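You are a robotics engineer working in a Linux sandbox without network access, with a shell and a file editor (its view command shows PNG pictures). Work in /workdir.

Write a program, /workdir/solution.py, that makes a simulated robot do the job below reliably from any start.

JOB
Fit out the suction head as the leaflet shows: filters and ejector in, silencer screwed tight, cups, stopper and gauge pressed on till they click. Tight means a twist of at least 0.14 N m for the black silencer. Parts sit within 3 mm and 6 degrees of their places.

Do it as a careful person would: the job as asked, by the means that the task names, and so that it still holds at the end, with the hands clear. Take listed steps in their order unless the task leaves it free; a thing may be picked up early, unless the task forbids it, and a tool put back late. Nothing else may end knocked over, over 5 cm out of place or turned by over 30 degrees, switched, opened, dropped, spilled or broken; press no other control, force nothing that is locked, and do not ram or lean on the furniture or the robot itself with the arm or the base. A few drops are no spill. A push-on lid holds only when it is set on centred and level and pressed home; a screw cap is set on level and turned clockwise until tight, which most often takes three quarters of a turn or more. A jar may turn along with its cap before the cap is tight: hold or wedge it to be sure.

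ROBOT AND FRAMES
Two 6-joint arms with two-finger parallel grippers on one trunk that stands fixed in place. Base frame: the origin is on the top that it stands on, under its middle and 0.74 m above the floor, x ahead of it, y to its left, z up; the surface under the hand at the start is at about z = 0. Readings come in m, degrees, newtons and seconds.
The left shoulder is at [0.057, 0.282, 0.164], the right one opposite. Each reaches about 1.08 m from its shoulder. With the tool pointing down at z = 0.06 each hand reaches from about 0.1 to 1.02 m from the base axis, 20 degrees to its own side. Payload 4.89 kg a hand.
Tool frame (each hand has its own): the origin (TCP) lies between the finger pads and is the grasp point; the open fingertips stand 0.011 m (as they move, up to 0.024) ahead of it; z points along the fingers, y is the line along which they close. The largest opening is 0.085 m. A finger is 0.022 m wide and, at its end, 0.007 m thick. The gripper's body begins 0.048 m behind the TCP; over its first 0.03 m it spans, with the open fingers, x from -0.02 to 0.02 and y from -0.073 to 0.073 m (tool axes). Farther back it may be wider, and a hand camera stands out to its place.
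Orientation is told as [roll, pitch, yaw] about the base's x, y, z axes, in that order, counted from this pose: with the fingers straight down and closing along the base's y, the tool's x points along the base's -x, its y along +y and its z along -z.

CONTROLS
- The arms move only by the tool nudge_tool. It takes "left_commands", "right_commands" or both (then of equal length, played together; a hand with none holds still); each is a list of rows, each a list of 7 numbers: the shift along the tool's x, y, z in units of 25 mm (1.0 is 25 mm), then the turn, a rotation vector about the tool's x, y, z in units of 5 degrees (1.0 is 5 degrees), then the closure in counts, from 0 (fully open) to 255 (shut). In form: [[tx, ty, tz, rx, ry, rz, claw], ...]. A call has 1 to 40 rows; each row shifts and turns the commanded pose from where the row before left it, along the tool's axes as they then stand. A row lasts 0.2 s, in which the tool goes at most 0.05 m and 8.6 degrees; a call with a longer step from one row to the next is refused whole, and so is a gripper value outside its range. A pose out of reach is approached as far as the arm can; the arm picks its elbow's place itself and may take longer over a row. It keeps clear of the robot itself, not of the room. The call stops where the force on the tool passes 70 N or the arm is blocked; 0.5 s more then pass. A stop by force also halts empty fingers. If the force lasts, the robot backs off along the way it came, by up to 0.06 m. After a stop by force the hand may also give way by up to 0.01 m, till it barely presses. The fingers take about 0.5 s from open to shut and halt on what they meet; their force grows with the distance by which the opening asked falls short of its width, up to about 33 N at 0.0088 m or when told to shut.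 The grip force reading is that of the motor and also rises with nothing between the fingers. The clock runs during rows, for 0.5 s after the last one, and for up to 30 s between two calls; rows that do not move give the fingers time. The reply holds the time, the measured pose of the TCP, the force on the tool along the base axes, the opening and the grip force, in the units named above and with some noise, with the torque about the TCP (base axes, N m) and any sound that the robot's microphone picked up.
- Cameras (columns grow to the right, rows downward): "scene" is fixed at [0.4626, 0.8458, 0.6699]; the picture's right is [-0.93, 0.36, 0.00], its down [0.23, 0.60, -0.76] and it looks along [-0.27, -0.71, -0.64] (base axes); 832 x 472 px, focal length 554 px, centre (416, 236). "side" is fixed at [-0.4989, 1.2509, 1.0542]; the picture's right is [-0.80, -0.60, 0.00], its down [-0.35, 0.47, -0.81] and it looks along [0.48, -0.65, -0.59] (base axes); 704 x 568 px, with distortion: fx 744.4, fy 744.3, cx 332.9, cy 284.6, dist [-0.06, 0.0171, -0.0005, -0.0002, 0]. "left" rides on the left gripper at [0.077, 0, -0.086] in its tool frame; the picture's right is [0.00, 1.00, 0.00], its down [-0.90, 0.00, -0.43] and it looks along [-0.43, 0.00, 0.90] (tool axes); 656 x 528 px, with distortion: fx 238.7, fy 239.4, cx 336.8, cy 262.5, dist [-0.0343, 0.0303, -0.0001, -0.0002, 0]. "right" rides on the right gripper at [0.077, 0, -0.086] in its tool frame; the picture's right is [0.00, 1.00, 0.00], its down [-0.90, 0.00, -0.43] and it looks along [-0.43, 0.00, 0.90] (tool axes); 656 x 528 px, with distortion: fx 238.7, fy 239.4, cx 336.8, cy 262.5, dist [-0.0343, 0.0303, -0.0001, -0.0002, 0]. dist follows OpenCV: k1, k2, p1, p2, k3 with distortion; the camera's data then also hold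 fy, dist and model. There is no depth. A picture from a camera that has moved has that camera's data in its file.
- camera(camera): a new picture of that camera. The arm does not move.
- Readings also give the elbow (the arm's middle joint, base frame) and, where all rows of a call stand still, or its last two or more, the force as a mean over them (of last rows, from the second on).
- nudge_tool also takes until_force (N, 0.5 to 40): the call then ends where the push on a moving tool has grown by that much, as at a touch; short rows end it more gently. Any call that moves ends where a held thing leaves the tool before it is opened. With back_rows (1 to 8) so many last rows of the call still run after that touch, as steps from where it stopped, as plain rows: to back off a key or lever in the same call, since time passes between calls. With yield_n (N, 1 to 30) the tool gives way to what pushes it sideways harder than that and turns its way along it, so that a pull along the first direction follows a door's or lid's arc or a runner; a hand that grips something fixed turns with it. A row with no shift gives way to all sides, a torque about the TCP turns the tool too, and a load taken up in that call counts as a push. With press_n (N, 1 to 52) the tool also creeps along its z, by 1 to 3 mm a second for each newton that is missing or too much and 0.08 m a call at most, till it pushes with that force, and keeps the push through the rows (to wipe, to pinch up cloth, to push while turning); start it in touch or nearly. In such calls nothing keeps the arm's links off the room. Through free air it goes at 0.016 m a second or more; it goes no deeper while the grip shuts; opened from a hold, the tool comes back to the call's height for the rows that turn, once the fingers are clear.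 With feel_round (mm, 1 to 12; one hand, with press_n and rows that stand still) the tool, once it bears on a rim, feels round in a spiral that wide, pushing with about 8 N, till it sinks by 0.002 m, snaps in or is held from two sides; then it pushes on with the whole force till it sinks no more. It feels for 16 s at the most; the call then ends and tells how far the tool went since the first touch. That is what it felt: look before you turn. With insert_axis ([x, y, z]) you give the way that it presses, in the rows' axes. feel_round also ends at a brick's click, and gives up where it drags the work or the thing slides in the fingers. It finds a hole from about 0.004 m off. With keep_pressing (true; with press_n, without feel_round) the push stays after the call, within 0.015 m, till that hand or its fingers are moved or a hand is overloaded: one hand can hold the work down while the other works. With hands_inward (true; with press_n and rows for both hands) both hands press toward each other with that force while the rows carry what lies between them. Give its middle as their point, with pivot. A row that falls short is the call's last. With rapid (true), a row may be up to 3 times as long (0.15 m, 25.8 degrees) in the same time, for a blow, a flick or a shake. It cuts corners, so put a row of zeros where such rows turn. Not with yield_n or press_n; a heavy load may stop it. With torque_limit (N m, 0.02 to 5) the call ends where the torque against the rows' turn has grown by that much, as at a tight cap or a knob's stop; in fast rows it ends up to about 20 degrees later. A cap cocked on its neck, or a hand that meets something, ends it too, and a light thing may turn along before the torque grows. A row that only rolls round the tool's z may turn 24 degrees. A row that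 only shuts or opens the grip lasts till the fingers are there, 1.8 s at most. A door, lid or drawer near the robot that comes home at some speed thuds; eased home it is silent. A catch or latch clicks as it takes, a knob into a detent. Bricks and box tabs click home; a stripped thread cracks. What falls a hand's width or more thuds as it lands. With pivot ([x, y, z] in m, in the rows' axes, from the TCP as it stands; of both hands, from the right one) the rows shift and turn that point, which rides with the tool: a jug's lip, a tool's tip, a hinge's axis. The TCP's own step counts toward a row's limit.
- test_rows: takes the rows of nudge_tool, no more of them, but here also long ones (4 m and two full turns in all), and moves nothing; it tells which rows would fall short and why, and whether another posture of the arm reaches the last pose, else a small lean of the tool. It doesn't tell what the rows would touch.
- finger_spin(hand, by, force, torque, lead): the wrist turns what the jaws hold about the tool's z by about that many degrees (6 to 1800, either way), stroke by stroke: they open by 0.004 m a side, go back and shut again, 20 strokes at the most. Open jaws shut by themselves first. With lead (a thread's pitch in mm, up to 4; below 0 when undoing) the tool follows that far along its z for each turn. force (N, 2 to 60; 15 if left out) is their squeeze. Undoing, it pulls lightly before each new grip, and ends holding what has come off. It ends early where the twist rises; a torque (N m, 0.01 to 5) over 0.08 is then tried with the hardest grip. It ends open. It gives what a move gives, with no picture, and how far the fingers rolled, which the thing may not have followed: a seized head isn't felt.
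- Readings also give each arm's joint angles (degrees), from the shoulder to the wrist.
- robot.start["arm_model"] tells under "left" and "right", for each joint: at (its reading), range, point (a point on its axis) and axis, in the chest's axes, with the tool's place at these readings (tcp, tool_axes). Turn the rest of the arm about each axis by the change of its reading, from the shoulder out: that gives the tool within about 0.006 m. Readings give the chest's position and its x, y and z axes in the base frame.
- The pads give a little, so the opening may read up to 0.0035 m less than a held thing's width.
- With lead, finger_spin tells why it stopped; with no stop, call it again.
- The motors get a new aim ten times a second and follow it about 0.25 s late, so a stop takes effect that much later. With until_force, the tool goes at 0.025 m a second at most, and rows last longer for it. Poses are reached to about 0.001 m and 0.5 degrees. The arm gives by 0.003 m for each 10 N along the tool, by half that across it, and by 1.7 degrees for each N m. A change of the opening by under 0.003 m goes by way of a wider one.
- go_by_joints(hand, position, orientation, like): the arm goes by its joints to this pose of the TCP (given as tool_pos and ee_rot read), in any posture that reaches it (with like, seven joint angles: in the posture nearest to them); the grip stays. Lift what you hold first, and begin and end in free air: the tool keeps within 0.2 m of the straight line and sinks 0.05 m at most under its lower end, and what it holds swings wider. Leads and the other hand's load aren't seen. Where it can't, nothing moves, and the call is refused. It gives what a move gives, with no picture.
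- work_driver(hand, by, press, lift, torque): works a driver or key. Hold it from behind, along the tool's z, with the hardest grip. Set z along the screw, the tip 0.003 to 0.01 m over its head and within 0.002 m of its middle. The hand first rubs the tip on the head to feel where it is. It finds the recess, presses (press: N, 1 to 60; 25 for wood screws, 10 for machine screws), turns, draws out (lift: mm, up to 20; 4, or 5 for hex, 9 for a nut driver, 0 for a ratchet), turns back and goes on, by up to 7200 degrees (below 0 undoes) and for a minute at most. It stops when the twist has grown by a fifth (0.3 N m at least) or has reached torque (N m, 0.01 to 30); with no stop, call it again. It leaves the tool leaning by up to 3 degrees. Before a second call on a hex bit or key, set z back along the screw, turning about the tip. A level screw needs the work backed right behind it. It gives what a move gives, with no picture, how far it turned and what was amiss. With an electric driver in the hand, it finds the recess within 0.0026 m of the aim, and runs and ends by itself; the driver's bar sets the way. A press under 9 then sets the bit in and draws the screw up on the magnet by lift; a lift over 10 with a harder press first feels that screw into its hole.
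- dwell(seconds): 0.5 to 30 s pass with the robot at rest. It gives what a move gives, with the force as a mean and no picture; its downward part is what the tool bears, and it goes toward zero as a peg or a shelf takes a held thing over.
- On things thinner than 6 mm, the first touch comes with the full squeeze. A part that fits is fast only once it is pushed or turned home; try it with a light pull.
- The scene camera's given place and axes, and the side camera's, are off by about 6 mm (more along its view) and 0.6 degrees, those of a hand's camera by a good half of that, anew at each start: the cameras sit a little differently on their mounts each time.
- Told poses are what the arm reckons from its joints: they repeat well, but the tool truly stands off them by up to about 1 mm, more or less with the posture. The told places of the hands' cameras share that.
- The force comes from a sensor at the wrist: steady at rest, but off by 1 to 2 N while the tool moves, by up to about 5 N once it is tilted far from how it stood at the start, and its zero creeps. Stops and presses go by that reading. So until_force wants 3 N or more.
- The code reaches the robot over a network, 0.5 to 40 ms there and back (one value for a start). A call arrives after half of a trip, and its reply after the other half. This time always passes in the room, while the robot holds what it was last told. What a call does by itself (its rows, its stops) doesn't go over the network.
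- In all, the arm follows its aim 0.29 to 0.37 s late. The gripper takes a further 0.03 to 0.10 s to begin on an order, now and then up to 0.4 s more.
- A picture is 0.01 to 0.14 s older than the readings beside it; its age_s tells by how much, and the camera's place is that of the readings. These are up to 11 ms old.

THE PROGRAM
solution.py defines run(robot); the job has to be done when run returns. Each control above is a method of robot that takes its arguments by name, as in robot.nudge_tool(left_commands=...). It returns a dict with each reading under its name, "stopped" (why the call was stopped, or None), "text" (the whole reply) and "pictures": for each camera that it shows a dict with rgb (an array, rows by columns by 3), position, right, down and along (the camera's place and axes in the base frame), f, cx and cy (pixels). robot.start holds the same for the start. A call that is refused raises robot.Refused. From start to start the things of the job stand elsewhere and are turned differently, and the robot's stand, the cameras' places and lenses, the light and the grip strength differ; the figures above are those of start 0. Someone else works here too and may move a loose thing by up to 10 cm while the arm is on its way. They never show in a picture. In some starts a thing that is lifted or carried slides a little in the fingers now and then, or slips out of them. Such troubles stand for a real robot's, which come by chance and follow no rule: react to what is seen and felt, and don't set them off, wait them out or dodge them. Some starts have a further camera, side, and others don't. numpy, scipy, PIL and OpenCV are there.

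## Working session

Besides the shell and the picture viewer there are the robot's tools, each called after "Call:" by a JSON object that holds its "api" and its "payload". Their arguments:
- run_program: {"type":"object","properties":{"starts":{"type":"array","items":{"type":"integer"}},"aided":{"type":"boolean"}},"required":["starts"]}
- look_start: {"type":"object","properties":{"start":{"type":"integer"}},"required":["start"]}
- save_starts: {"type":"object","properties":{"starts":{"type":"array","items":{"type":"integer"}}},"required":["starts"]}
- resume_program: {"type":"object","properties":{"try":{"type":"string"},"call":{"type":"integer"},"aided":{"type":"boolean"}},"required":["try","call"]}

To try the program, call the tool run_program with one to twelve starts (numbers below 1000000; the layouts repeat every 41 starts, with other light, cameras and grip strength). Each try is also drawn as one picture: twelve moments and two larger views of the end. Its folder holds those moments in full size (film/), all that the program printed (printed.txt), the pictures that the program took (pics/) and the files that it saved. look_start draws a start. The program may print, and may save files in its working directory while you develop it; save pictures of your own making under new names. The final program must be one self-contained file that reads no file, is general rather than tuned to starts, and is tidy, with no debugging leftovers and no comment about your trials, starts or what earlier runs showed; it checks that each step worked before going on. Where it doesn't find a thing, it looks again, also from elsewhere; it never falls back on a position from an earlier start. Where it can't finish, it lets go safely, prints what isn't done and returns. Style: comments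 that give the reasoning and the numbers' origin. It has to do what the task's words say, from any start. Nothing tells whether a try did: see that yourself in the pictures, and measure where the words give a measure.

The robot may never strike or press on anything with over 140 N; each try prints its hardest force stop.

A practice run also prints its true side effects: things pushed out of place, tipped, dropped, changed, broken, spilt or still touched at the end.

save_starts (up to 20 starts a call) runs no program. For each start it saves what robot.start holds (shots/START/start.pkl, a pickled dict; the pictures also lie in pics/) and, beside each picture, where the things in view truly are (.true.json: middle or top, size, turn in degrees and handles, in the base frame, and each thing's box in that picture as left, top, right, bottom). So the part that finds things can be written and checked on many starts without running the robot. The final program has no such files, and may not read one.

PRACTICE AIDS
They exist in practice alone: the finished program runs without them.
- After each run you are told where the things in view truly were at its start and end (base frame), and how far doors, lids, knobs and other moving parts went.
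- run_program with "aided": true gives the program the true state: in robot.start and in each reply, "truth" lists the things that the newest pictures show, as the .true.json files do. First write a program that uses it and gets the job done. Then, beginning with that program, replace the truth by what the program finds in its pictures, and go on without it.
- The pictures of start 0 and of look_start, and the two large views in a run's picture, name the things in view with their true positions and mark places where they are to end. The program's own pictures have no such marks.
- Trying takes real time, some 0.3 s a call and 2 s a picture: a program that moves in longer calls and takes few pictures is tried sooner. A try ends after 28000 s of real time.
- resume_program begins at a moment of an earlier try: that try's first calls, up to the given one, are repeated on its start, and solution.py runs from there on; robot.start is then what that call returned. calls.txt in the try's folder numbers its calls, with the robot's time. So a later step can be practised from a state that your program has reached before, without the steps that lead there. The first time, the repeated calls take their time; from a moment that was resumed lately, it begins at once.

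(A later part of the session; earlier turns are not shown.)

```bash
cd /workdir && wc -l src/*.py && cat src/a_model.py
```

```text
  377 src/a_model.py
  536 src/b_vision.py
  238 src/c_arm.py
  144 src/d_plan.py
  152 src/e_bench.py
  450 src/f_job.py
 1897 total
"""Fit out the suction head: filters, cups, ejector, silencer, stopper and gauge.

The hand cameras survey the bench and are calibrated on the head's bores. Every part is a
solid of revolution, so its pose follows from its outline in two close pictures. A planner
picks arm and grip so that both the pick and the fitting are reachable and clear; a part
that cannot be fitted from the way it lies is set down another way first. Each fitting is
checked by feel and by sight before the next begins.

Lengths are in metres and angles in degrees. Tables of sizes are in millimetres.
"""
import functools
import itertools
from collections import namedtuple

import cv2
import numpy as np
from scipy.ndimage import grey_opening, map_coordinates, maximum_filter
from scipy.optimize import least_squares
from scipy.spatial.transform import Rotation

MM = 0.001
X, Y, UP = np.eye(3)


# ------------------------------------------------------------------ geometry

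def unit(v):
    return v / np.sqrt((v * v).sum(-1, keepdims=True) + 1e-24)


def cross(a, b):
    """For single vectors, where numpy's own is slow."""
    return np.array([a[1] * b[2] - a[2] * b[1], a[2] * b[0] - a[0] * b[2], a[0] * b[1] - a[1] * b[0]])


def turn(axis, degrees):
    return Rotation.from_rotvec(axis * np.radians(degrees)).as_matrix()


def angle(a, b):
    return np.degrees(np.arccos(np.clip(a @ b, -1, 1)))


def heading(degrees):
    return np.array([np.cos(np.radians(degrees)), np.sin(np.radians(degrees)), 0])


def tilted(way, degrees):
    """The direction so far from the vertical, leaning that way."""
    return UP * np.cos(np.radians(degrees)) + heading(np.degrees(np.arctan2(way[1], way[0]))) * np.sin(np.radians(degrees))


def across(axis):
    """A direction square to axis: the one nearest to y, unless axis itself is near y."""
    hint = Y if abs(axis[1]) < 0.8 else X
    return unit(hint - axis * (hint @ axis))


def grid(*axes):
    return np.stack(np.meshgrid(*axes, indexing="ij"), -1).reshape(-1, len(axes))


def ring(radius, count, height=0.0):
    return np.array([radius * heading(360 * i / count) + height * UP for i in range(count)])


class Pose(namedtuple("Pose", "p R")):
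    """A position and the axes that go with it, as the columns of R."""

    def to_world(self, points):
        return self.p + np.asarray(points) @ self.R.T

    def to_local(self, points):
        return (np.asarray(points) - self.p) @ self.R

    def moved(self, shift):
        return Pose(self.p + shift, self.R)


def on_bench(x, y, yaw):
    return Pose(np.array([x, y, 0.0]), turn(UP, yaw))


class Solid:
    """An obstacle: a box, or a cylinder about its own z, given by its half sizes."""

    def __init__(self, pose, half, is_round=False):
        self.pose, self.half, self.is_round = pose, np.asarray(half, float), is_round
        self.corner = self.half[[0, 0, 1]] if is_round else self.half
        extent = np.abs(pose.R) @ self.corner
        self.bounds = np.array([pose.p - extent, pose.p + extent])

    def distance(self, points):
        x, y, z = np.abs(self.pose.to_local(points)).T
        offsets = [q - half for q, half in zip((np.sqrt(x * x + y * y), z) if self.is_round else (x, y, z), self.half)]
        outside = np.sqrt(sum(np.maximum(q, 0) ** 2 for q in offsets))
        return (outside + np.minimum(functools.reduce(np.maximum, offsets), 0)).T

    def meets(self, eye, rays, margin):
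        """Which of the lines of sight pass through it, or within the margin."""
        half = self.corner + margin
        start, way = self.pose.to_local(eye), rays @ self.pose.R + 1e-12
        first, second = (-half - start) / way, (half - start) / way
        enters, leaves = np.minimum(first, second).max(1), np.maximum(first, second).min(1)
        hit = (enters < leaves) & (leaves > 0)
        if self.is_round:
            nearest = np.clip(-way[:, :2] @ start[:2] / (way[:, :2] ** 2).sum(1), enters, leaves)
            hit &= np.linalg.norm(start[:2] + nearest[:, None] * way[:, :2], axis=1) < half[0]
        return hit


def clearance(solids, points, limit):
    """Each point's distance from the bench and the nearest solid, counted up to the limit."""
    flat = points.reshape(-1, 3).T.copy()
    least = np.minimum(flat[2], limit)
    bounds = np.reshape([solid.bounds for solid in solids], (-1, 2, 3)) + [[-limit], [limit]]
    for i in np.flatnonzero(((bounds[:, 0] < flat.max(1)) & (bounds[:, 1] > flat.min(1))).all(1)):
        near = np.flatnonzero(((flat > bounds[i, 0, :, None]) & (flat < bounds[i, 1, :, None])).all(0))
        if len(near):
            least[near] = np.minimum(least[near], solids[i].distance(flat[:, near].T))
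    return least.reshape(points.shape[:-1])


def box(frame, low, high):
    low, high = np.array(low) * MM, np.array(high) * MM
    return Solid(Pose(frame.to_world((low + high) / 2), frame.R), (high - low) / 2)


def rod(start, end, radius):
    axis = unit(end - start)
    side = across(axis)
    pose = Pose((start + end) / 2, np.array([cross(side, axis), side, axis]).T)
    return Solid(pose, [radius, np.linalg.norm(end - start) / 2], True)


# --------------------------------------------------------------------- parts

class Silhouette:
    """By how much a line of sight misses a solid of revolution (below 0: it hits).

    That depends only on the line's angle to the axis and on its offset from the solid's
    middle, along and across the axis, so it is tabulated once. The solid comes in pieces:
    a profile, and the least and greatest angle from its top at which that piece shows.
    """
    CELL, HALF, STEP, UNIT = 0.35 * MM, 100, 3, 0.005 * MM

    def __init__(self, pieces, middle):
        around = ring(1, 48)
        layers = []
        for degrees in range(0, 181, self.STEP):
            sin, cos = np.sin(np.radians(degrees)), np.cos(np.radians(degrees))
            # Drawn twice as fine as the table, with four more bits for the corners.
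            mask = np.zeros((4 * self.HALF + 1,) * 2, np.uint8)
            for profile, least, most in pieces:
                rims = [np.column_stack([r * around[:, 1], (h - middle) * sin + r * around[:, 0] * cos])
                        for h, r in np.array(profile) * MM]
                for pair in zip(rims, rims[1:] or rims) if least <= degrees <= most else ():
                    corners = np.round((np.vstack(pair) / self.CELL + self.HALF) * 32)
                    cv2.fillConvexPoly(mask, cv2.convexHull(corners.astype(np.int32)), 1, shift=4)
            signed = (cv2.distanceTransform(1 - mask, cv2.DIST_L2, cv2.DIST_MASK_PRECISE)
                      - cv2.distanceTransform(mask, cv2.DIST_L2, cv2.DIST_MASK_PRECISE) + mask)
            layers.append(np.minimum(signed[::2, 2 * self.HALF::2] * self.CELL / 2, 0.1) / self.UNIT)
        self.table = np.array(layers, np.int16)

    def miss(self, centres, axes, eyes, rays):
        """One row for each pose (centres, axes), one column for each line (eyes, rays)."""
        offset = eyes - centres[:, None]
        offset = offset - (offset * rays).sum(-1, keepdims=True) * rays
        cos = np.clip(-axes @ rays.T, -0.999999, 0.999999)
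        along = np.einsum("pnk,pk->pn", offset, axes) / np.sqrt(1 - cos ** 2)
        aside = np.sqrt(np.maximum((offset ** 2).sum(-1) - along ** 2, 0))
        index = [np.degrees(np.arccos(cos)) / self.STEP,
                 along / self.CELL + self.HALF, aside / self.CELL]
        return map_coordinates(self.table, index, float, order=1, mode="nearest") * self.UNIT


class Kind:
    """A kind of part.

    profile: (height, radius) from the end that meets the head to the top.
    grip:    the heights between which the pads may hold it.
    seat:    the height of its foot over the bench once it is home.
    rim:     how far it goes into or over its port, from the port's rim to its seat.
    fixing:  "drop" (it lies in its bore), "click" or "screw".
    marks:   pieces with an outline of their own, by colour, as Silhouette takes them.
    """

    def __init__(self, name, colour, profile, grip, seat, rim, fixing, **marks):
        self.name, self.colour, self.fixing = name, colour, fixing
        self.profile = np.array(profile) * MM
        self.length = self.profile[-1, 0]
        self.grip, self.seat, self.rim = np.array(grip) * MM, seat * MM, rim * MM
        self.width = 2 * max(r for h, r in self.profile if h >= self.grip[0])
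        self.radius = np.hypot(*(self.profile - [self.length / 2, 0]).T).max()
        self.pieces = {colour: [(profile, 0, 180)], **marks}
        # It can rest on either end, and on each long side of its outline's hull.
        hull = cv2.convexHull(np.float32([(0, 0), *profile, (profile[-1][0], 0)]), returnPoints=False)
        sides = np.diff(self.profile[np.sort(hull.ravel())[1:-1] - 1], axis=0)
        self.rests = [0, 180] + [np.degrees(np.arctan2(h, r)) for h, r in sides if h > 8 * MM]

    @functools.lru_cache(None)
    def faces(self, seated):
        """The outlines that the part shows, by colour. A stem is hidden once it is in."""
        cut = self.rim / MM if seated and self.profile[0, 1] < 6 * MM else 0
        if seated and not cut:
            return self.faces(False)
        faces = {}
        for colour, pieces in self.pieces.items():
            shown = [([(max(h, cut), r if h >= cut else np.interp(cut, *np.transpose(profile))) for h, r in profile],
                      *angles) for profile, *angles in pieces if profile[-1][0] > cut]
            if shown:
                faces[colour] = Silhouette(shown, self.length / 2)
        return faces


# Sizes as measured on the parts in side view; seats and rims as felt while pressing them home.
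FILTER = Kind("filter", "white", [(0, 3), (1.5, 4), (13.4, 4), (13.5, 6.1), (23.7, 6.1), (24.5, 5.3)],
              (13.5, 24), 39, 13.5, "drop", lit=[([(24.1, 5.7)], 0, 75), ([(0.5, 3.5)], 105, 180)])
SLEEVE = [(0, 10.7), (0.7, 11.15), (11.5, 11.15)]
SMALL_CUP = Kind("small cup", "orange", SLEEVE + [(14.8, 12.2), (18.3, 10.6), (21.8, 12.2), (25.8, 10.6),
                                                  (32.9, 13.4), (33.6, 13.4)], (14, 33), 41, 11.5, "click")
LARGE_CUP = Kind("large cup", "blue", SLEEVE + [(14.8, 16.3), (18.3, 13.1), (21.8, 16.3), (25.8, 13.1),
                                                (32.9, 17.4), (33.6, 17.4)], (14, 33), 41, 11.5, "click")
EJECTOR = Kind("ejector", "green", [(0, 3.8), (2, 5.3), (20.5, 5.3), (21.2, 4.8), (22.8, 4.8),
                                    (23.5, 5.3), (35.2, 5.3), (36, 4.7)], (18, 35), 36, 18, "drop")
SILENCER = Kind("silencer", "black", [(0, 13), (1.2, 14.3), (13, 14.3), (13.5, 13.5), (36, 13.5),
                                      (38, 11.8)], (8, 36), 41, 13, "screw")
STOPPER = Kind("stopper", "red", [(0, 2.8), (1.5, 3.8), (11.9, 3.8), (12, 7.8), (25.2, 7.8), (26, 7)],
               (12, 25), 38, 12, "click")
DRUM, STEM = [(16, 18.3), (17.7, 19.9), (32, 19.9), (33, 19.2)], [(0, 2.8), (1.5, 3.8), (12, 3.8)]
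GAUGE = Kind("gauge", "black", STEM + [(12, 6.8), (16, 6.8)] + DRUM, (18, 32), 38.5, 12, "click",
             black=[(DRUM, 0, 180)], lit=[([(33, 18)], 0, 87)], brass=[(STEM, 75, 180)])
KINDS = (FILTER, SMALL_CUP, LARGE_CUP, EJECTOR, SILENCER, STOPPER, GAUGE)

RIM = ring(1, 12)


class Part(namedtuple("Part", "kind centre axis fit", defaults=[0.0])):
    """A part's middle and the way its top points, on the bench or in a tool's frame.

    fit tells how well that matched the pictures, from 0 to 1.
    """

    def at(self, height):
        return self.centre + (height - self.kind.length / 2) * self.axis

    def moved(self, shift):
        return self._replace(centre=self.centre + shift)

    def rims(self):
        """Points on its edges, with the lowest of each among them."""
        side = unit(cross(self.axis, UP)) if abs(self.axis[2]) < 0.9999 else across(self.axis)
        heights, radii = self.kind.profile.T[..., None, None]
        return (self.at(heights) + radii * (RIM @ [side, cross(self.axis, side), self.axis])).reshape(-1, 3)

    def to_world(self, pose):
        return Part(self.kind, pose.to_world(self.centre), pose.R @ self.axis)

    def to_local(self, pose):
        return Part(self.kind, pose.to_local(self.centre), self.axis @ pose.R)

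    def solids(self):
        """Two cylinders: its lower end, and the rest from where it widens."""
        h, r = self.kind.profile.T
        split = max(h[r > 0.85 * r.max()].min() - 2 * MM, 2 * MM)
        return [rod(self.at(0), self.at(split), r[h <= max(split, 2 * MM)].max()),
                rod(self.at(split), self.at(self.kind.length), r.max())]

    def contains(self, point):
        return (np.linalg.norm(point - self.centre) < self.kind.radius + 2 * MM
                and any(solid.distance(point) < 2 * MM for solid in self.solids()))


def resting(kind, place, axis=UP):
    """The part with its middle over that place and its lowest point at that height."""
    part = Part(kind, place, axis)
    return part.moved((place[2] - part.rims()[:, 2].min()) * UP)


# ----------------------------------------------------------------- the bench

# The head's ports from its middle, as measured: x, y, height at which the dark of the bore
# begins (1 mm under the rim), radius of the bore, outer radius.
PORTS = np.array([(0.1, -113.9, 49.2, 4.4, 9.8), (-27.9, -58.1, 49, 4.4, 9.8), (26.1, -58.1, 52.7, 6.3, 10.3)]
                 + [(x, y, 51.7, 4.6, 8.2) for y in (0, 59, 117.9) for x in (-28, 28)]) * MM
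END_PORT, PLAIN_PORT, BRASS_PORT = 0, 1, 2
TRAY_TOP, PLATE_TOP = 6 * MM, 35 * MM

# The leaflet's steps in their order: each kind, and the ports that take it.
STEPS = ((FILTER, (3, 4, 5, 6, 7, 8)), (SMALL_CUP, (5, 6)), (LARGE_CUP, (3, 4, 7, 8)),
         (EJECTOR, (BRASS_PORT,)), (SILENCER, (BRASS_PORT,)),
         (STOPPER, (PLAIN_PORT,)), (GAUGE, (END_PORT,)))
COUNTS = {kind: len(ports) for kind, ports in STEPS}

# The two trays as measured: half sizes, then x, y, radius and top of each socket or peg.
SOCKET_TRAY = ((80.5, 102.5), [(x, y, 10, 21) for x in (0, -47) for y in (85, 40, -4.5, -66.5)]
               + [(55, 40, 10, 21), (55, -50, 6.5, 15)])
PEG_TRAY = ((62, 89.5), [(x, y, 6.5, 15) for x in (-34, 34) for y in (-62, 0, 62)])
BIN_HALF, BIN_TOP = np.array([118, 72]), 128
LEAFLET_HALF, LEAFLET_TOP = 210, np.array([193, 0, 265])    # its top edge from its foot

# The robot's own fixed parts as measured: the mast's foot, bar and pole, and the arms' feet.
BASE = Pose(np.zeros(3), np.eye(3))
TRUNK = [rod(0 * UP, 0.075 * UP, 0.05), box(BASE, (-130, -25, 0), (70, 25, 110)),
         rod(np.array([-0.01, 0, 0.1]), np.array([-0.17, 0, 0.9]), 0.02)]
TRUNK += [rod(np.array([0.06, y, 0]), np.array([0.06, y, 0.1]), 0.078) for y in (-0.42, 0.42)]


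def head_solids(head):
    solids = [box(head, (-48, -138, 0), (48, 145, PLATE_TOP / MM))]
    solids += [box(head, (-74, y - 15, 0), (74, y + 15, 19)) for y in (-96, 104)]     # clamps
    return solids + [rod(head.to_world([x, y, PLATE_TOP]), head.to_world([x, y, z + MM]), r)
                     for x, y, z, _, r in PORTS]


def wall_solids(head):
    """The head is clamped to the bench, so the walls stand at fixed distances from it."""
    frame = on_bench(*head.p[:2], 0)
    return [box(frame, (450, -900, 0), (550, 900, 1500)), box(frame, (-900, -920, 0), (550, -820, 1500))]


def tray_solids(pose, tray):
    (x, y), pegs = tray
    return [box(pose, (-x, -y, -10), (x, y, TRAY_TOP / MM))] + [
        rod(pose.to_world([x, y, 0]), pose.to_world([x, y, top]), r) for x, y, r, top in np.array(pegs) * MM]


def leaflet_solids(pose):
    """A block whose front is the sheet, deep enough to take in the stand behind it."""
    lean = Pose(pose.p, pose.R @ turn(Y, angle(unit(LEAFLET_TOP), UP)))
    return [box(lean, (-2, -LEAFLET_HALF - 4, 0), (250, LEAFLET_HALF + 4, np.linalg.norm(LEAFLET_TOP) + 4))]


# --------------------------------------------------------------- the gripper

LENS = np.array([0.077, 0, -0.086])


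def tip_reach(gap):
    """How far the fingertips stand ahead of the TCP: they swing on 57.5 mm links."""
    return np.sqrt(57.5 ** 2 - (gap / MM / 2 - 5.7) ** 2) * MM - 33 * MM


def finger_boxes(gap):
    """Low and high corners (tool frame, as measured) of pads, their backs and the links."""
    half, tip = gap / MM / 2, tip_reach(gap) / MM
    one = [((-11, half, tip - 8), (11, half + 7.5, tip)),
           ((-11, half, tip - 38), (11, half + 13, tip - 7)),
           ((-14, half, tip - 47), (14, half + 16, tip - 38)),
           ((-20, half, tip - 75), (20, half + 32, tip - 47))]
    return one + [((a[0], -b[1], a[2]), (b[0], -a[1], b[2])) for a, b in one]


# The palm, the links' roots, the camera with its stem, and the box opposite it.
PALM_BOXES = [((-27, -38, -100), (20, 38, -44)), ((-14, -72, -95), (14, 72, -62)),
              ((65, -15, -119), (102, 15, -83)), ((35, -7, -126), (70, 7, -100)),
              ((-56, -18, -123), (-30, 18, -83))]


def edge_points(boxes, spacing):
    """Points along the boxes' edges. All obstacles are too thick to pass between those."""
    points = []
    for low, high in boxes:
        counts = np.ceil(np.subtract(high, low) / spacing).astype(int) + 1
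        lattice = grid(*map(np.linspace, low, high, counts))
        points.append(lattice[((lattice == low) | (lattice == high)).sum(1) >= 2])
    return np.vstack(points) * MM


@functools.lru_cache(64)
def finger_points(gap):
    boxes = finger_boxes(gap)
    return np.vstack([edge_points(boxes[0::4] + boxes[1::4], 6), edge_points(boxes[2::4] + boxes[3::4], 14)])


PALM = edge_points(PALM_BOXES, 20)
GRIPPER = np.vstack([PALM, edge_points(finger_boxes(0.06), 25), edge_points(finger_boxes(0.01)[:1], 25)])
```

```bash
cd /workdir && cat src/b_vision.py
```

```text
# -------------------------------------------------------------------- seeing

# Hue and least strength of each paint against the bench's grey, in the plane of
# log(red / green) and log(blue / green), as measured: direction, leeway, strength.
PAINTS = {"blue": (150, 22, 0.4), "orange": (-47, 16, 0.45), "red": (-5, 18, 0.45),
          "green": (-143, 25, 0.35), "brass": (-76, 13, 0.4), "navy": (105, 20, 0.3)}


def ramp(value, low, high):
    return np.clip((value - low) / (high - low), 0, 1)


def blur(image, sigma):
    return cv2.GaussianBlur(image, (0, 0), sigma)


def sample(image, pixels):
    """Interpolate between the pixels. Masks are kept in bytes to save memory, and read from 0 to 1."""
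    values = map_coordinates(image, [pixels[..., 1], pixels[..., 0]], np.float32, order=1, mode="nearest")
    return values / 255 if image.dtype == np.uint8 else values


class Camera:
    """What is learnt about one hand camera: how it sits on its mount, and its colour cast."""

    def __init__(self):
        self.offset = np.zeros(6)       # shift and rotation vector, in its own axes
        self.casts = []


class View:
    """One picture, with the camera's place and the fingers masked."""

    def __init__(self, picture, camera, tool, gap, arms, screens=()):
        self.camera, self.tool, self.gap, self.arms = camera, tool, gap, arms
        self.rgb = picture["rgb"]
        self.told = Pose(np.array(picture["position"]), Rotation.from_matrix(
            np.column_stack([picture["right"], picture["down"], picture["along"]])).as_matrix())
        self.focal = np.array([picture["f"], picture.get("fy", picture["f"])])
        self.middle = np.array([picture["cx"], picture["cy"]])
        self.dist = np.array(picture.get("dist", np.zeros(5)), float)
        log = self.logs()
        upper = log[:len(log) // 2:2, ::2].reshape(-1, 3)      # mostly bench, no fingers
        camera.casts.append(np.median(upper - upper[:, 1:2], axis=0))
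        self.light = log[..., 1] - np.float32(np.percentile(upper[:, 1], 65))      # 0 on the lit bench
        self.aim(screens)

    def logs(self):
        return np.log(blur(self.rgb.astype(np.float32), 0.8) + 4)

    def aim(self, screens=()):
        """Take on the camera's calibration, and mask the gripper and these solids."""
        self.pose = self.placed(self.camera.offset)
        self.cache = {}
        rows, columns = self.rgb.shape[:2]
        rays = self.rays(grid(np.arange(1.5, rows, 4), np.arange(1.5, columns, 4))[:, ::-1])
        hidden = rays[:, 2] > -0.3          # too flat to show the bench
        for solid in [*screens, *self.arms]:
            hidden |= solid.meets(self.pose.p, rays, 4 * MM)
        hidden = cv2.resize(hidden.reshape(len(range(2, rows, 4)), -1).astype(np.uint8), (columns, rows))
        hidden[:3] = hidden[:, :3] = hidden[:, -3:] = 1
        for low, high in finger_boxes(self.gap):
            corners = self.tool.to_world(grid(*zip(low, high)) * MM)
            cv2.fillConvexPoly(hidden, cv2.convexHull(self.project(corners).astype(np.int32)), 1)
        hidden[int(self.project(self.tool.to_world(-0.03 * UP))[1]):] = 1
        self.open = 255 * (1 - cv2.dilate(hidden, np.ones((3, 3))))

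    def placed(self, offset):
        return Pose(self.told.to_world(offset[:3]), self.told.R @ Rotation.from_rotvec(offset[3:]).as_matrix())

    def project(self, points, pose=None):
        q = (pose or self.pose).to_local(points)
        depth = np.maximum(q[..., 2], 1e-4)
        x, y = np.clip(q[..., 0] / depth, -2, 2), np.clip(q[..., 1] / depth, -2, 2)
        k1, k2, p1, p2, k3 = self.dist
        r = x * x + y * y
        return self.middle + self.focal * np.stack([x * k + 2 * p1 * x * y + p2 * (r + 2 * x * x),
                                                    y * k + 2 * p2 * x * y + p1 * (r + 2 * y * y)], -1)

    def rays(self, pixels):
        if not len(pixels):
            return np.zeros((0, 3))
        flat = ((pixels - self.middle) / self.focal).reshape(-1, 1, 2)
        flat = cv2.undistortPoints(flat, np.eye(3), self.dist).reshape(-1, 2)
        return unit(np.column_stack([flat, np.ones(len(flat))]) @ self.pose.R.T)

    def grain(self, point):
        """The size of a pixel at that point, were it in the middle of the picture."""
        return np.linalg.norm(point - self.pose.p, axis=-1) / self.focal[0]

    def sees(self, points):
        return sample(self.open, self.project(points))

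    def paint(self, colour):
        """For each pixel, how much it looks like that colour."""
        if colour == "lit":
            return self.paint("white")
        if colour not in self.cache:
            log = self.logs() - np.median(self.camera.casts, axis=0).astype(np.float32)
            red, blue = log[..., 0] - log[..., 1], log[..., 2] - log[..., 1]
            light, strength = self.light, np.hypot(red, blue)
            plain = 1 - ramp(strength, 0.25, 0.35)
            if colour == "white":       # filters, dial and paper are 0.18 warmer; sunlit bench 0.09
                halo = cv2.dilate(ramp(strength, 0.3, 0.4) * (red > blue), np.ones((5, 5)))
                value = ramp(red - blue, 0.02, 0.16) * ramp(light, -1.1, -0.8) * (1 - halo)
            elif colour == "black":     # the silencer is 1.1 darker than the bench, a tray 0.6
                value = ramp(-light, 0.55, 1.1) * plain
            elif colour == "grey":      # the trays are also 0.1 colder
                value = ramp(blue - red - 0.15 * light, 0.08, 0.16) * plain
            else:
                hue, leeway, least = PAINTS[colour]
                off = np.abs((np.degrees(np.arctan2(blue, red)) - hue + 180) % 360 - 180)
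                value = ramp(-off, -leeway - 5, -leeway + 5) * ramp(strength, least - 0.2, least + 0.1)
            self.cache[colour] = (255 * value).astype(np.uint8)
        return self.cache[colour]

    def edges(self):
        """Every colour edge to a part of a pixel, and its normal."""
        if "edges" not in self.cache:
            red, green, blue = np.moveaxis(np.sqrt(self.rgb.astype(np.float32) + 4), 2, 0)
            # Colour is grainier than brightness, so it is smoothed more.
            layers = [blur((red + green + blue) / 3, 0.6), blur(red - blue, 1.1),
                      blur(green - (red + blue) / 2, 1.1)]
            gy, gx = np.gradient(np.array(layers), axis=(1, 2))
            xx, xy, yy = (gx * gx).sum(0), (gx * gy).sum(0), (gy * gy).sum(0)
            strength = np.sqrt((xx + yy) / 2 + np.hypot((xx - yy) / 2, xy))
            rows, columns = np.nonzero((strength > 0.07) & (self.open > 0))
            way = 0.5 * np.arctan2(2 * xy, xx - yy)[rows, columns]
            pixels, normals = np.column_stack([columns, rows]), np.column_stack([np.cos(way), np.sin(way)])
            before, here, after = (sample(strength, pixels + k * normals) for k in (-1, 0, 1))
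            peak = (here > before) & (here >= after)
            shift = (before - after)[peak] / (before - 2 * here + after)[peak] / 2
            self.cache["edges"] = np.float32(pixels[peak] + shift[:, None] * normals[peak]), normals[peak]
        return self.cache["edges"]

    def outline(self, colour):
        """Lines of sight along the borders of that colour, and a pixel further out."""
        if ("outline", colour) not in self.cache:
            pixels, normals = self.edges()
            pixels, normals = np.vstack([pixels, pixels]), np.vstack([normals, -normals])
            inside, outside = (sample(self.paint(colour), pixels + k * normals) for k in (-2, 2))
            step = sample(self.light, pixels + 2 * normals) - sample(self.light, pixels - 2 * normals)
            if colour == "black":       # against a tray in shadow only the step in brightness tells
                border = (inside > 0.15) & (step > 0.15)
            elif colour == "lit":
                border = (inside > 0.35) & (step < -0.05)
            elif colour == "white":     # a shaded side keeps little of its colour
                border = (inside > 0.2) & (outside < 0.5 * inside)
            else:
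                border = (inside > 0.35) & (outside < inside - 0.25)
            pixels, normals = pixels[border], normals[border]
            self.cache["outline", colour] = np.float32([self.rays(pixels), self.rays(pixels + normals)])
        return self.cache["outline", colour]


def votes(views, colours, points):
    """How far the views agree that there is each colour at each point; near views count more."""
    flat = points.reshape(-1, 3)
    totals, weights = np.zeros((len(colours), len(flat)), np.float32), np.zeros(len(flat), np.float32)
    for view in views:
        pixels = view.project(flat)
        seen = np.flatnonzero((pixels > 0).all(1) & (pixels < view.open.shape[::-1]).all(1))
        weight = sample(view.open, pixels[seen]) * (MM / view.grain(flat[seen])) ** 2
        seen, weight = seen[weight > 0], weight[weight > 0]
        weights[seen] += weight
        totals[:, seen] += weight * np.array([sample(view.paint(colour), pixels[seen]) for colour in colours])
    return (totals / (weights + 0.05)).reshape(len(colours), *points.shape[:-1])


def vote(views, colour, points):
    return votes(views, [colour], points)[0]


# ------------------------------------------------------------- fixed things

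def locate(score, guess, spans, fine=1):
    """The (x, y, yaw) near guess that score likes best: a grid, then finer ones round its best."""
    best, spans, steps = np.array(guess, float), np.array(spans, float), np.array([0.012, 0.012, 6]) / fine
    while steps[0] > 0.5 * MM:
        trials = best + grid(*[np.arange(-(s // d), s // d + 1) * d for s, d in zip(spans, steps)])
        yaw = np.radians(trials[:, 2:])

        def lay(points):
            x, y, z = np.asarray(points).T
            return np.stack([trials[:, :1] + x * np.cos(yaw) - y * np.sin(yaw),
                             trials[:, 1:2] + x * np.sin(yaw) + y * np.cos(yaw), z + 0 * yaw], -1)

        scores = score(lay)
        best, spans, steps = trials[scores.argmax()], steps * 1.01, steps / 2
    return on_bench(*best), scores.max()


def border(half, height, count=7):
    """Points round a rectangle."""
    along = np.linspace(-0.9, 0.9, count)
    points = np.vstack([grid([-1, 1], along), grid(along, [-1, 1])]) * half
    return np.column_stack([points, np.full(len(points), height)]) * MM


class Chart:
    """The vote for one colour over the whole bench at one height, for quick look-up."""
    CELL = 2 * MM
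    XS, YS = np.arange(0, 0.76, CELL), np.arange(-0.8, 0.8, CELL)

    def __init__(self, views, colour, height):
        self.points = grid(self.XS, self.YS, [height])
        self.image = vote(views, colour, self.points).reshape(len(self.XS), -1)

    def __call__(self, points):
        return sample(self.image, (points[..., 1::-1] - [self.YS[0], self.XS[0]]) / self.CELL)

    def densest(self, radius):
        return self.points[blur(self.image, radius / self.CELL).argmax()]

    def clear(self, solid, margin=0.0):
        self.image[solid.distance(self.points).reshape(self.image.shape) < margin] = 0


def find_head(views):
    """By its brass port and the pattern of dark bores round it; None if it is not in sight."""
    brass, best = Chart(views, "brass", 0.047), (None, 0.2)
    rims = (PORTS[:, None, :3] + ring(0.009, 6)).reshape(-1, 3)
    for _ in range(3):
        spot = brass.densest(0.006)
        brass.clear(rod(spot - UP, spot + UP, 0.03))
        # View by view, as the cameras are not calibrated yet and disagree by a bore's width.
        for view in (view for view in views if view.sees(spot[None])[0] > 0.5):
            def contrast(lay):
                bore, rim = (sample(view.light, view.project(lay(at))) for at in (PORTS[:, :3], rims))
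                darker = np.median(rim.reshape(len(rim), -1, 6), axis=2) - bore
                return (darker.clip(0, 0.5) * view.sees(lay(PORTS[:, :3]))).mean(1)

            found = locate(contrast, [*(spot - PORTS[BRASS_PORT, :3])[:2], 0], [0.013, 0.013, 15], fine=4)
            best = max(best, found, key=lambda pair: pair[1])
    return best[0]


def find_leaflet(views, head):
    """Paper just inside the sheet's foot and sides, and none just outside."""
    def rim(inset):
        top = LEAFLET_TOP * np.array([[0.04], [0.1], [0.16], [0.22], [0.3], [0.4]])
        front = (inset * unit(LEAFLET_TOP) if inset > 0 else inset * X) + np.outer(np.linspace(-190, 190, 12), Y)
        return np.vstack([front] + [top + side * (LEAFLET_HALF - inset) * Y for side in (-1, 1)]) * MM

    inside, outside = np.vstack([rim(3), rim(12)]), np.vstack([rim(-3), rim(-12)])
    pose, score = locate(lambda lay: vote(views, "white", lay(inside)).mean(1)
                         - vote(views, "white", lay(outside)).mean(1), [head.p[0] + 0.24, head.p[1], 0], [0.06, 0.22, 13])
    return leaflet_solids(pose) if score > 0.1 else []


def find_bin(views):
    """Dark blue just inside its foot and the rims of its sides, and none just outside."""
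    def rim(inset):
        sides = grid(np.linspace(-0.6, 0.6, 5) * BIN_HALF[0], [-1, 1], [BIN_TOP - 6]) * [1, BIN_HALF[1] - inset, 1]
        return np.vstack([border(BIN_HALF - inset, 3, 5), sides * MM])

    spot = Chart(views, "navy", 0.03).densest(0.04)
    views = [view for view in views if view.sees(spot + ring(0.07, 6)).any()]
    inside, outside = rim(7), rim(-5)
    pose, score = locate(lambda lay: vote(views, "navy", lay(inside)).mean(1)
                         - vote(views, "navy", lay(outside)).mean(1), [*spot[:2], 0], [0.08, 0.06, 48])
    return [box(pose, (*-BIN_HALF, 0), (*BIN_HALF, BIN_TOP))] if score > 0.1 else []


def find_trays(views, head):
    """Each tray's grey rectangle; the sockets' dark bores tell which way round that one lies."""
    grey, bores = Chart(views, "grey", TRAY_TOP), Chart(views, "black", 0.02)
    grey.clear(head_solids(head)[0], 2 * MM)
    solids = []
    for tray in (SOCKET_TRAY, PEG_TRAY):
        half, pegs = np.array(tray[0]), np.array(tray[1])[:, :3] * MM
        inside = np.vstack([border(half - inset, 0) for inset in (3, 12, 35)])
        outside = np.vstack([border(half + outset, 0) for outset in (3, 12)])
        pose, score = locate(lambda lay: grey(lay(inside)).mean(1) - grey(lay(outside)).mean(1),
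                             [*grey.densest(0.05)[:2], 0], [0.08, 0.1, 90])
        if score > 0.3:
            pose = max(pose, Pose(pose.p, pose.R @ turn(UP, 180)), key=lambda p: bores(p.to_world(pegs)).sum())
            solids += tray_solids(pose, tray)
            grey.clear(solids[-1 - len(pegs)], 0.01)
    return solids


def bore_pixel(view, centre, radius, search):
    """Where a bore's middle shows in the picture, from the edge of its dark disc; or None."""
    light, around = blur(view.rgb[..., :2].mean(2, np.float32), 0.5) + 4, ring(1, 24)

    def at(points):
        return sample(light, view.project(points))

    span = np.arange(-search, search + 1e-6, 0.5 * MM)
    trials = (centre + grid(span, span, [0]))[:, None]
    contrast = np.log(at(trials + around * (radius + 1.2 * MM)) / at(trials + around * (radius - 1.2 * MM)))
    contrast = contrast.clip(-1, 0.5).mean(1)
    centre, radii = trials[contrast.argmax(), 0], radius + np.arange(-1.5, 1.51, 0.1) * MM
    if contrast.max() < 0.25 or view.sees(centre + around * 2 * radius).min() < 1:
        return None
    circle, step = np.column_stack([around[:, :2], np.ones(24)]), 0.4 * MM * around[:, None]
    for _ in range(2):
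        spokes = centre + around[:, None] * radii[:, None]
        found, weight = radii[(at(spokes + step) - at(spokes - step)).argmax(1)], np.ones(24)
        for _ in range(5):
            fit = np.linalg.lstsq(circle * weight[:, None], found * weight, rcond=None)[0]
            weight = 1 / np.hypot(1, (found - circle @ fit) / (0.25 * MM))
        centre = centre + [fit[0], fit[1], 0]
    return view.project(centre)


def calibrate(camera, views, head):
    """Fit the camera's mount and the head's place together to the bores, seen from all round.

    Returns the head as this arm reckons places, or None if the fit is poor.
    """
    spread = np.array([3 * MM] * 3 + [np.radians(0.35)] * 3)     # the mount's stated error
    x = np.r_[head.p[:2], np.degrees(np.arctan2(head.R[1, 0], head.R[0, 0])), camera.offset]
    for search in (12 * MM, 2 * MM):
        seen = [(view, port[:3], bore_pixel(view, on_bench(*x[:3]).to_world(port[:3]), port[3], search))
                for view in views for port in PORTS]
        seen = [item for item in seen if item[2] is not None]
        if len(seen) < 12:
            return None

        def errors(x):
            head = on_bench(*x[:3])
            pixels = [view.project(head.to_world(port), view.placed(x[3:])) - pixel for view, port, pixel in seen]
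            return np.r_[np.ravel(pixels) / 0.25, x[3:] / spread]

        x = least_squares(errors, x, loss="soft_l1", x_scale=np.r_[MM, MM, 0.3, spread]).x
        camera.offset = x[3:]
        for view in views:
            view.aim()
    return on_bench(*x[:3]) if np.median(np.abs(errors(x))) < 2.5 else None


# --------------------------------------------------------------- loose parts

class Outlines:
    """The borders of one kind's colours near a spot, in several views, to fit its pose to."""

    def __init__(self, kind, views, spot, leeway, seated=False):
        self.kind, self.views, self.spot, self.faces = kind, views, spot, kind.faces(seated)
        self.lines, sources = [], []
        for colour, face in self.faces.items():
            rows = []
            for number, view in enumerate(views):
                rays, beyond = view.outline(colour)
                near = np.linalg.norm(np.cross(rays, spot - view.pose.p), axis=1) < kind.radius + leeway
                eye = np.tile([*view.pose.p, view.grain(spot)], (near.sum(), 1))
                rows.append(np.column_stack([eye, rays[near], beyond[near]]))
                sources += [number] * near.sum()
            self.lines.append((face, np.vstack(rows)))
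        self.grain = np.concatenate([lines[:, 3] for _, lines in self.lines])
        self.source = np.eye(len(views))[sources]       # which view each line comes from

    def misses(self, centres, axes, beyond=False):
        """In pixels, one row for each pose."""
        return np.hstack([face.miss(centres, axes, lines[:, :3], lines[:, 7:] if beyond else lines[:, 4:7])
                          for face, lines in self.lines]) / self.grain

    def weights(self, centres, axes, scale):
        """A border counts where it lies near the part's own and faces the same way."""
        misses = self.misses(centres, axes)
        outward = self.misses(centres, axes, True) - misses > 0.15
        return misses, outward / (1 + (misses / scale) ** 2) ** 2

    def fit(self, starts, shift, tilt, scales, frame=BASE):
        """Refine each start by robust Gauss-Newton steps, and return the parts and their scores.

        shift and tilt are how far the truth may lie from a start: along the frame's axes,
        and in degrees about the frame's y and the axis square to it. With no tilt given, a
        part only turns about the vertical. There is a step for each of the scales, which
        tell in mm how far off a border may lie and still count.
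        """
        centres, axes = np.array([p.centre for p in starts]), np.array([p.axis for p in starts])
        lever, nudge = 15 * MM, 0.25 * MM
        prior = 0.5 / np.r_[np.ones(3) * shift, np.radians(np.ones(2) * (tilt or 60)) * lever] ** 2
        gone = np.zeros((len(starts), 5))
        for scale in scales:
            sides = np.array([across(axis) for axis in axes @ frame.R]) @ frame.R.T
            tips = np.stack([np.cross(sides, axes), sides] if tilt else [np.cross(UP, axes), 0 * axes], 1) / lever
            misses, weights = self.weights(centres, axes, np.maximum(scale * MM / self.grain, 0.8))
            slopes = [self.misses(centres + nudge * way, axes) for way in frame.R.T]
            slopes += [self.misses(centres, unit(axes + nudge * tips[:, k])) for k in (0, 1)]
            slopes = (np.stack(slopes, -1) - misses[..., None]) / nudge
            weighted = np.swapaxes(slopes * weights[..., None], 1, 2)
            normal = weighted @ slopes + np.diag(prior + 0.5 / MM ** 2)
            step = -np.linalg.solve(normal, weighted @ misses[..., None] + (prior * gone)[..., None])[..., 0]
            gone += step
            centres = centres + step[:, :3] @ frame.R.T
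            axes = unit(axes + step[:, 3:4] * tips[:, 0] + step[:, 4:] * tips[:, 1])
        # The roots favour a pose that suits all views over one that suits only one of them.
        weights = self.weights(centres, axes, np.maximum(scale * MM / self.grain, 1))[1]
        scores = np.sqrt(weights @ self.source).sum(1) ** 2
        return [Part(self.kind, *pose) for pose in zip(centres, axes)], scores

    def rated(self, part):
        """The part with its fit: the share of its border found, times that of its colour.

        That is taken over the two best views, as it may be hidden in others.
        """
        centre, axis = part.centre[None], part.axis[None]
        found = self.weights(centre, axis, 1.5)[1] @ self.source
        fits = []
        for view, border_found in zip(self.views, found[0]):
            grain = view.grain(part.centre)
            span = np.arange(-1.5 * self.kind.radius // grain, 1.5 * self.kind.radius / grain + 1)
            pixels = view.project(part.centre) + grid(span, span)
            pixels = pixels[sample(view.open, pixels) > 0.5]
            rays, length, filled, area = view.rays(pixels), 0, 0, 0
            inner = np.zeros(len(rays), bool)
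            for colour, face in reversed(self.faces.items()):
                if colour == "black" and len(self.faces) > 1 and not inner.any():
                    border_found *= 0.5     # with dial and stem hidden, it could be any black thing
                misses = face.miss(centre, axis, view.pose.p[None], rays)[0] / grain
                mine = (misses < -0.7) & ~inner
                length += (np.abs(misses) < 0.5).sum()
                paint = sample(view.paint(colour), pixels[mine])
                # In full light black plastic is only 0.75 darker than the bench.
                filled += np.minimum(paint * (2 if colour == "black" else 1), 1).sum()
                area += mine.sum()
                inner |= misses < 1
            fits.append(min(border_found / max(length, 12), 1) * filled / max(area, 1))
        return part._replace(fit=np.mean(np.sqrt(sorted(fits)[-2:])) ** 2)


COARSE, FINE = np.geomspace(4, 1, 7), np.geomspace(1.5, 0.4, 8)
HUNCH = 0.05        # the fit given to a spot of colour that is worth a closer look


def contact(part, supports):
    """How far the part is from what bears it, and whether it leans on something raised."""
    rims = part.rims().reshape(-1, len(RIM), 3)
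    skin = np.linspace(rims[:-1], rims[1:], 4).reshape(-1, 3)
    gaps = clearance(supports, skin, 0.01)
    return gaps.min(), np.ptp(skin[gaps < max(gaps.min(), 0) + 2.5 * MM, 2]) > 4.5 * MM


def groove(part, views):
    """How much the shading along an ejector breaks where its groove should be."""
    heights, total = np.arange(18.5, 25.6, 0.5) * MM, 0
    for view in views:
        facing = unit(np.cross(part.axis, np.cross(view.pose.p - part.centre, part.axis)))
        lines = np.array([[part.at(h) + part.kind.width / 2 * turn(part.axis, aside) @ facing for h in heights]
                          for aside in range(-45, 46, 15)])
        shade = sample(view.logs().mean(2), view.project(lines)).mean(0)
        total += view.sees(lines).min() * np.std(shade - np.linspace(shade[0], shade[-1], len(shade)))
    return total


def identify(kind, views, spot, supports, sure=1.0):
    """The pose of a part of this kind near the spot.

    Most parts stand, so that is tried first, and taken at once if it fits better than sure.
    """
    outlines = Outlines(kind, views, spot, 10 * MM)
    if len(outlines.grain) < 10:
        return resting(kind, spot * [1, 1, 0])
    levels = [z for z in (0, TRAY_TOP, PLATE_TOP)
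              if z == 0 or any(solid.distance(np.r_[spot[:2], z - MM]) < kind.radius for solid in supports)]

    def borne(parts):
        """Nothing floats or is sunk into what bears it, beyond the cameras' error."""
        return 1 - 0.5 * ramp(np.abs([contact(part, supports)[0] for part in parts]), 2.5 * MM, 5.5 * MM)

    def on_flat(centres, axes, scales):
        """Fit parts that keep their tilt, each from each level."""
        starts = [resting(kind, np.r_[centre[:2], z], axis) for centre, axis in zip(centres, axes) for z in levels]
        parts, scores = outlines.fit(starts, np.array([20, 20, 0.7]) * MM, None, scales)
        return parts, scores * borne(parts)

    def leaders(parts, scores):
        """The borders that a pose explains are one half of the evidence, its fit the other."""
        return [(scores[i] * part.fit, part) for i in np.argsort(-scores)[:3] for part in [outlines.rated(parts[i])]]

    entries = leaders(*on_flat([spot], [UP], np.r_[COARSE, FINE]))
    if entries[0][1].fit < sure:
        axes = [UP, -UP] + [tilted(heading(h), tilt) for tilt in (45, 90) for h in range(0, 360, 30)]
        level = levels[-1] if spot[2] > PLATE_TOP else 0
        free, scores = outlines.fit([resting(kind, np.r_[spot[:2], level], axis) for axis in axes], 20 * MM, 60, COARSE)
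        free = [free[i] for i in np.argsort(-scores * borne(free))[:4]]
        # The two ends of a part look much alike, so each pose is also tried end for end.
        free, scores = outlines.fit(free + [part._replace(axis=-part.axis) for part in free], 20 * MM, 60, FINE)
        # A free pose takes up more of the errors, so it has to fit clearly better than one that
        # rests on a flat surface: the more so if there is nothing for it to lean on.
        entries += leaders(free, scores * borne(free) * [0.85 if contact(part, supports)[1] else 0.5 for part in free])
        near = [(spot, -UP)] + [(part.centre, tilted(part.axis, tilt)) for part in free for tilt in kind.rests
                                if abs(angle(part.axis, UP) - tilt) < 30]
        flat, scores = on_flat(*zip(*near), np.r_[COARSE[2:], FINE])
        entries += leaders(flat, scores * [1 if part.axis[2] > 0.99 else 0.92 for part in flat])
    part = max(entries, key=lambda entry: entry[0])[1]
    if kind is EJECTOR:     # its outline is the same both ways; if in doubt, it is not upside down
        part = max(part, part._replace(axis=-part.axis), key=lambda part: groove(part, views) * 1.5 ** part.axis[2])
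    gap, leaning = contact(part, supports)
    return part if leaning or abs(gap) > 3 * MM else part.moved(-gap * UP)


def seated(views, seat):
    """The part as it shows if it stands in its port, home or not."""
    outlines = Outlines(seat.kind, views, seat.centre, 12 * MM, seated=True)
    if len(outlines.grain) < 10:
        return seat
    parts, scores = outlines.fit([seat.moved(rise * UP) for rise in (0, 5 * MM, 12 * MM)],
                                 np.array([0.5, 0.5, 5]) * MM, 1, np.r_[COARSE[3:], FINE])
    return outlines.rated(parts[scores.argmax()])


def find_parts(views, kinds, supports, low, high, known, sure):
    """The parts of these kinds between two corners of the bench, the best fitting first."""
    xs, ys = np.arange(low[0], high[0], 2 * MM), np.arange(low[1], high[1], 2 * MM)
    heights = np.array([7, 14, 22, 30, 42, 54, 66]) * MM
    points = grid(heights, xs, ys)[:, [1, 2, 0]].reshape(len(heights), len(xs), -1, 3)
    colours = [colour for colour in ("blue", "orange", "green", "red", "black", "lit")
               if any(colour in kind.pieces for kind in kinds)]
    found = []
    for colour, layers in zip(colours, np.stack([votes(views, colours, layer) for layer in points], 1)):
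        alike = [kind for kind in kinds if colour in kind.pieces]
        # A part's middle shows in its colour from all sides, and so does only that point.
        width = min(kind.width for kind in alike)
        scores = np.array([blur(layer, width / 8 / MM) for layer in layers])
        scores -= grey_opening(scores, (1, 23, 23))        # light and shade are wider than any part
        peaks = (scores == maximum_filter(scores, (13, 7, 7))) & (scores > 0.2)
        peaks[peaks] = clearance(supports, points[peaks].reshape(-1, 3), 0.01) > 0 if peaks.any() else []
        tries = 3 + sum(COUNTS[kind] for kind in alike)
        for spot in points[peaks][np.argsort(-scores[peaks])]:
            if tries and not any(part.contains(spot) for part in known + [p for p in found if p.fit > 0.5]):
                near = sorted(views, key=lambda view: view.grain(spot) + 1 - view.sees(spot[None])[0])[:4]
                found += [identify(kind, near, spot, supports, sure) for kind in alike]
                tries -= 1
    parts = []
    for part in sorted(found, key=lambda part: -part.fit):
        rivals = [other for other in parts if other.kind is part.kind or other.fit > part.fit + 0.3]
        if not any(other.contains(part.centre) for other in known + rivals):
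            parts.append(part._replace(fit=max(part.fit, HUNCH)))
    return parts
```

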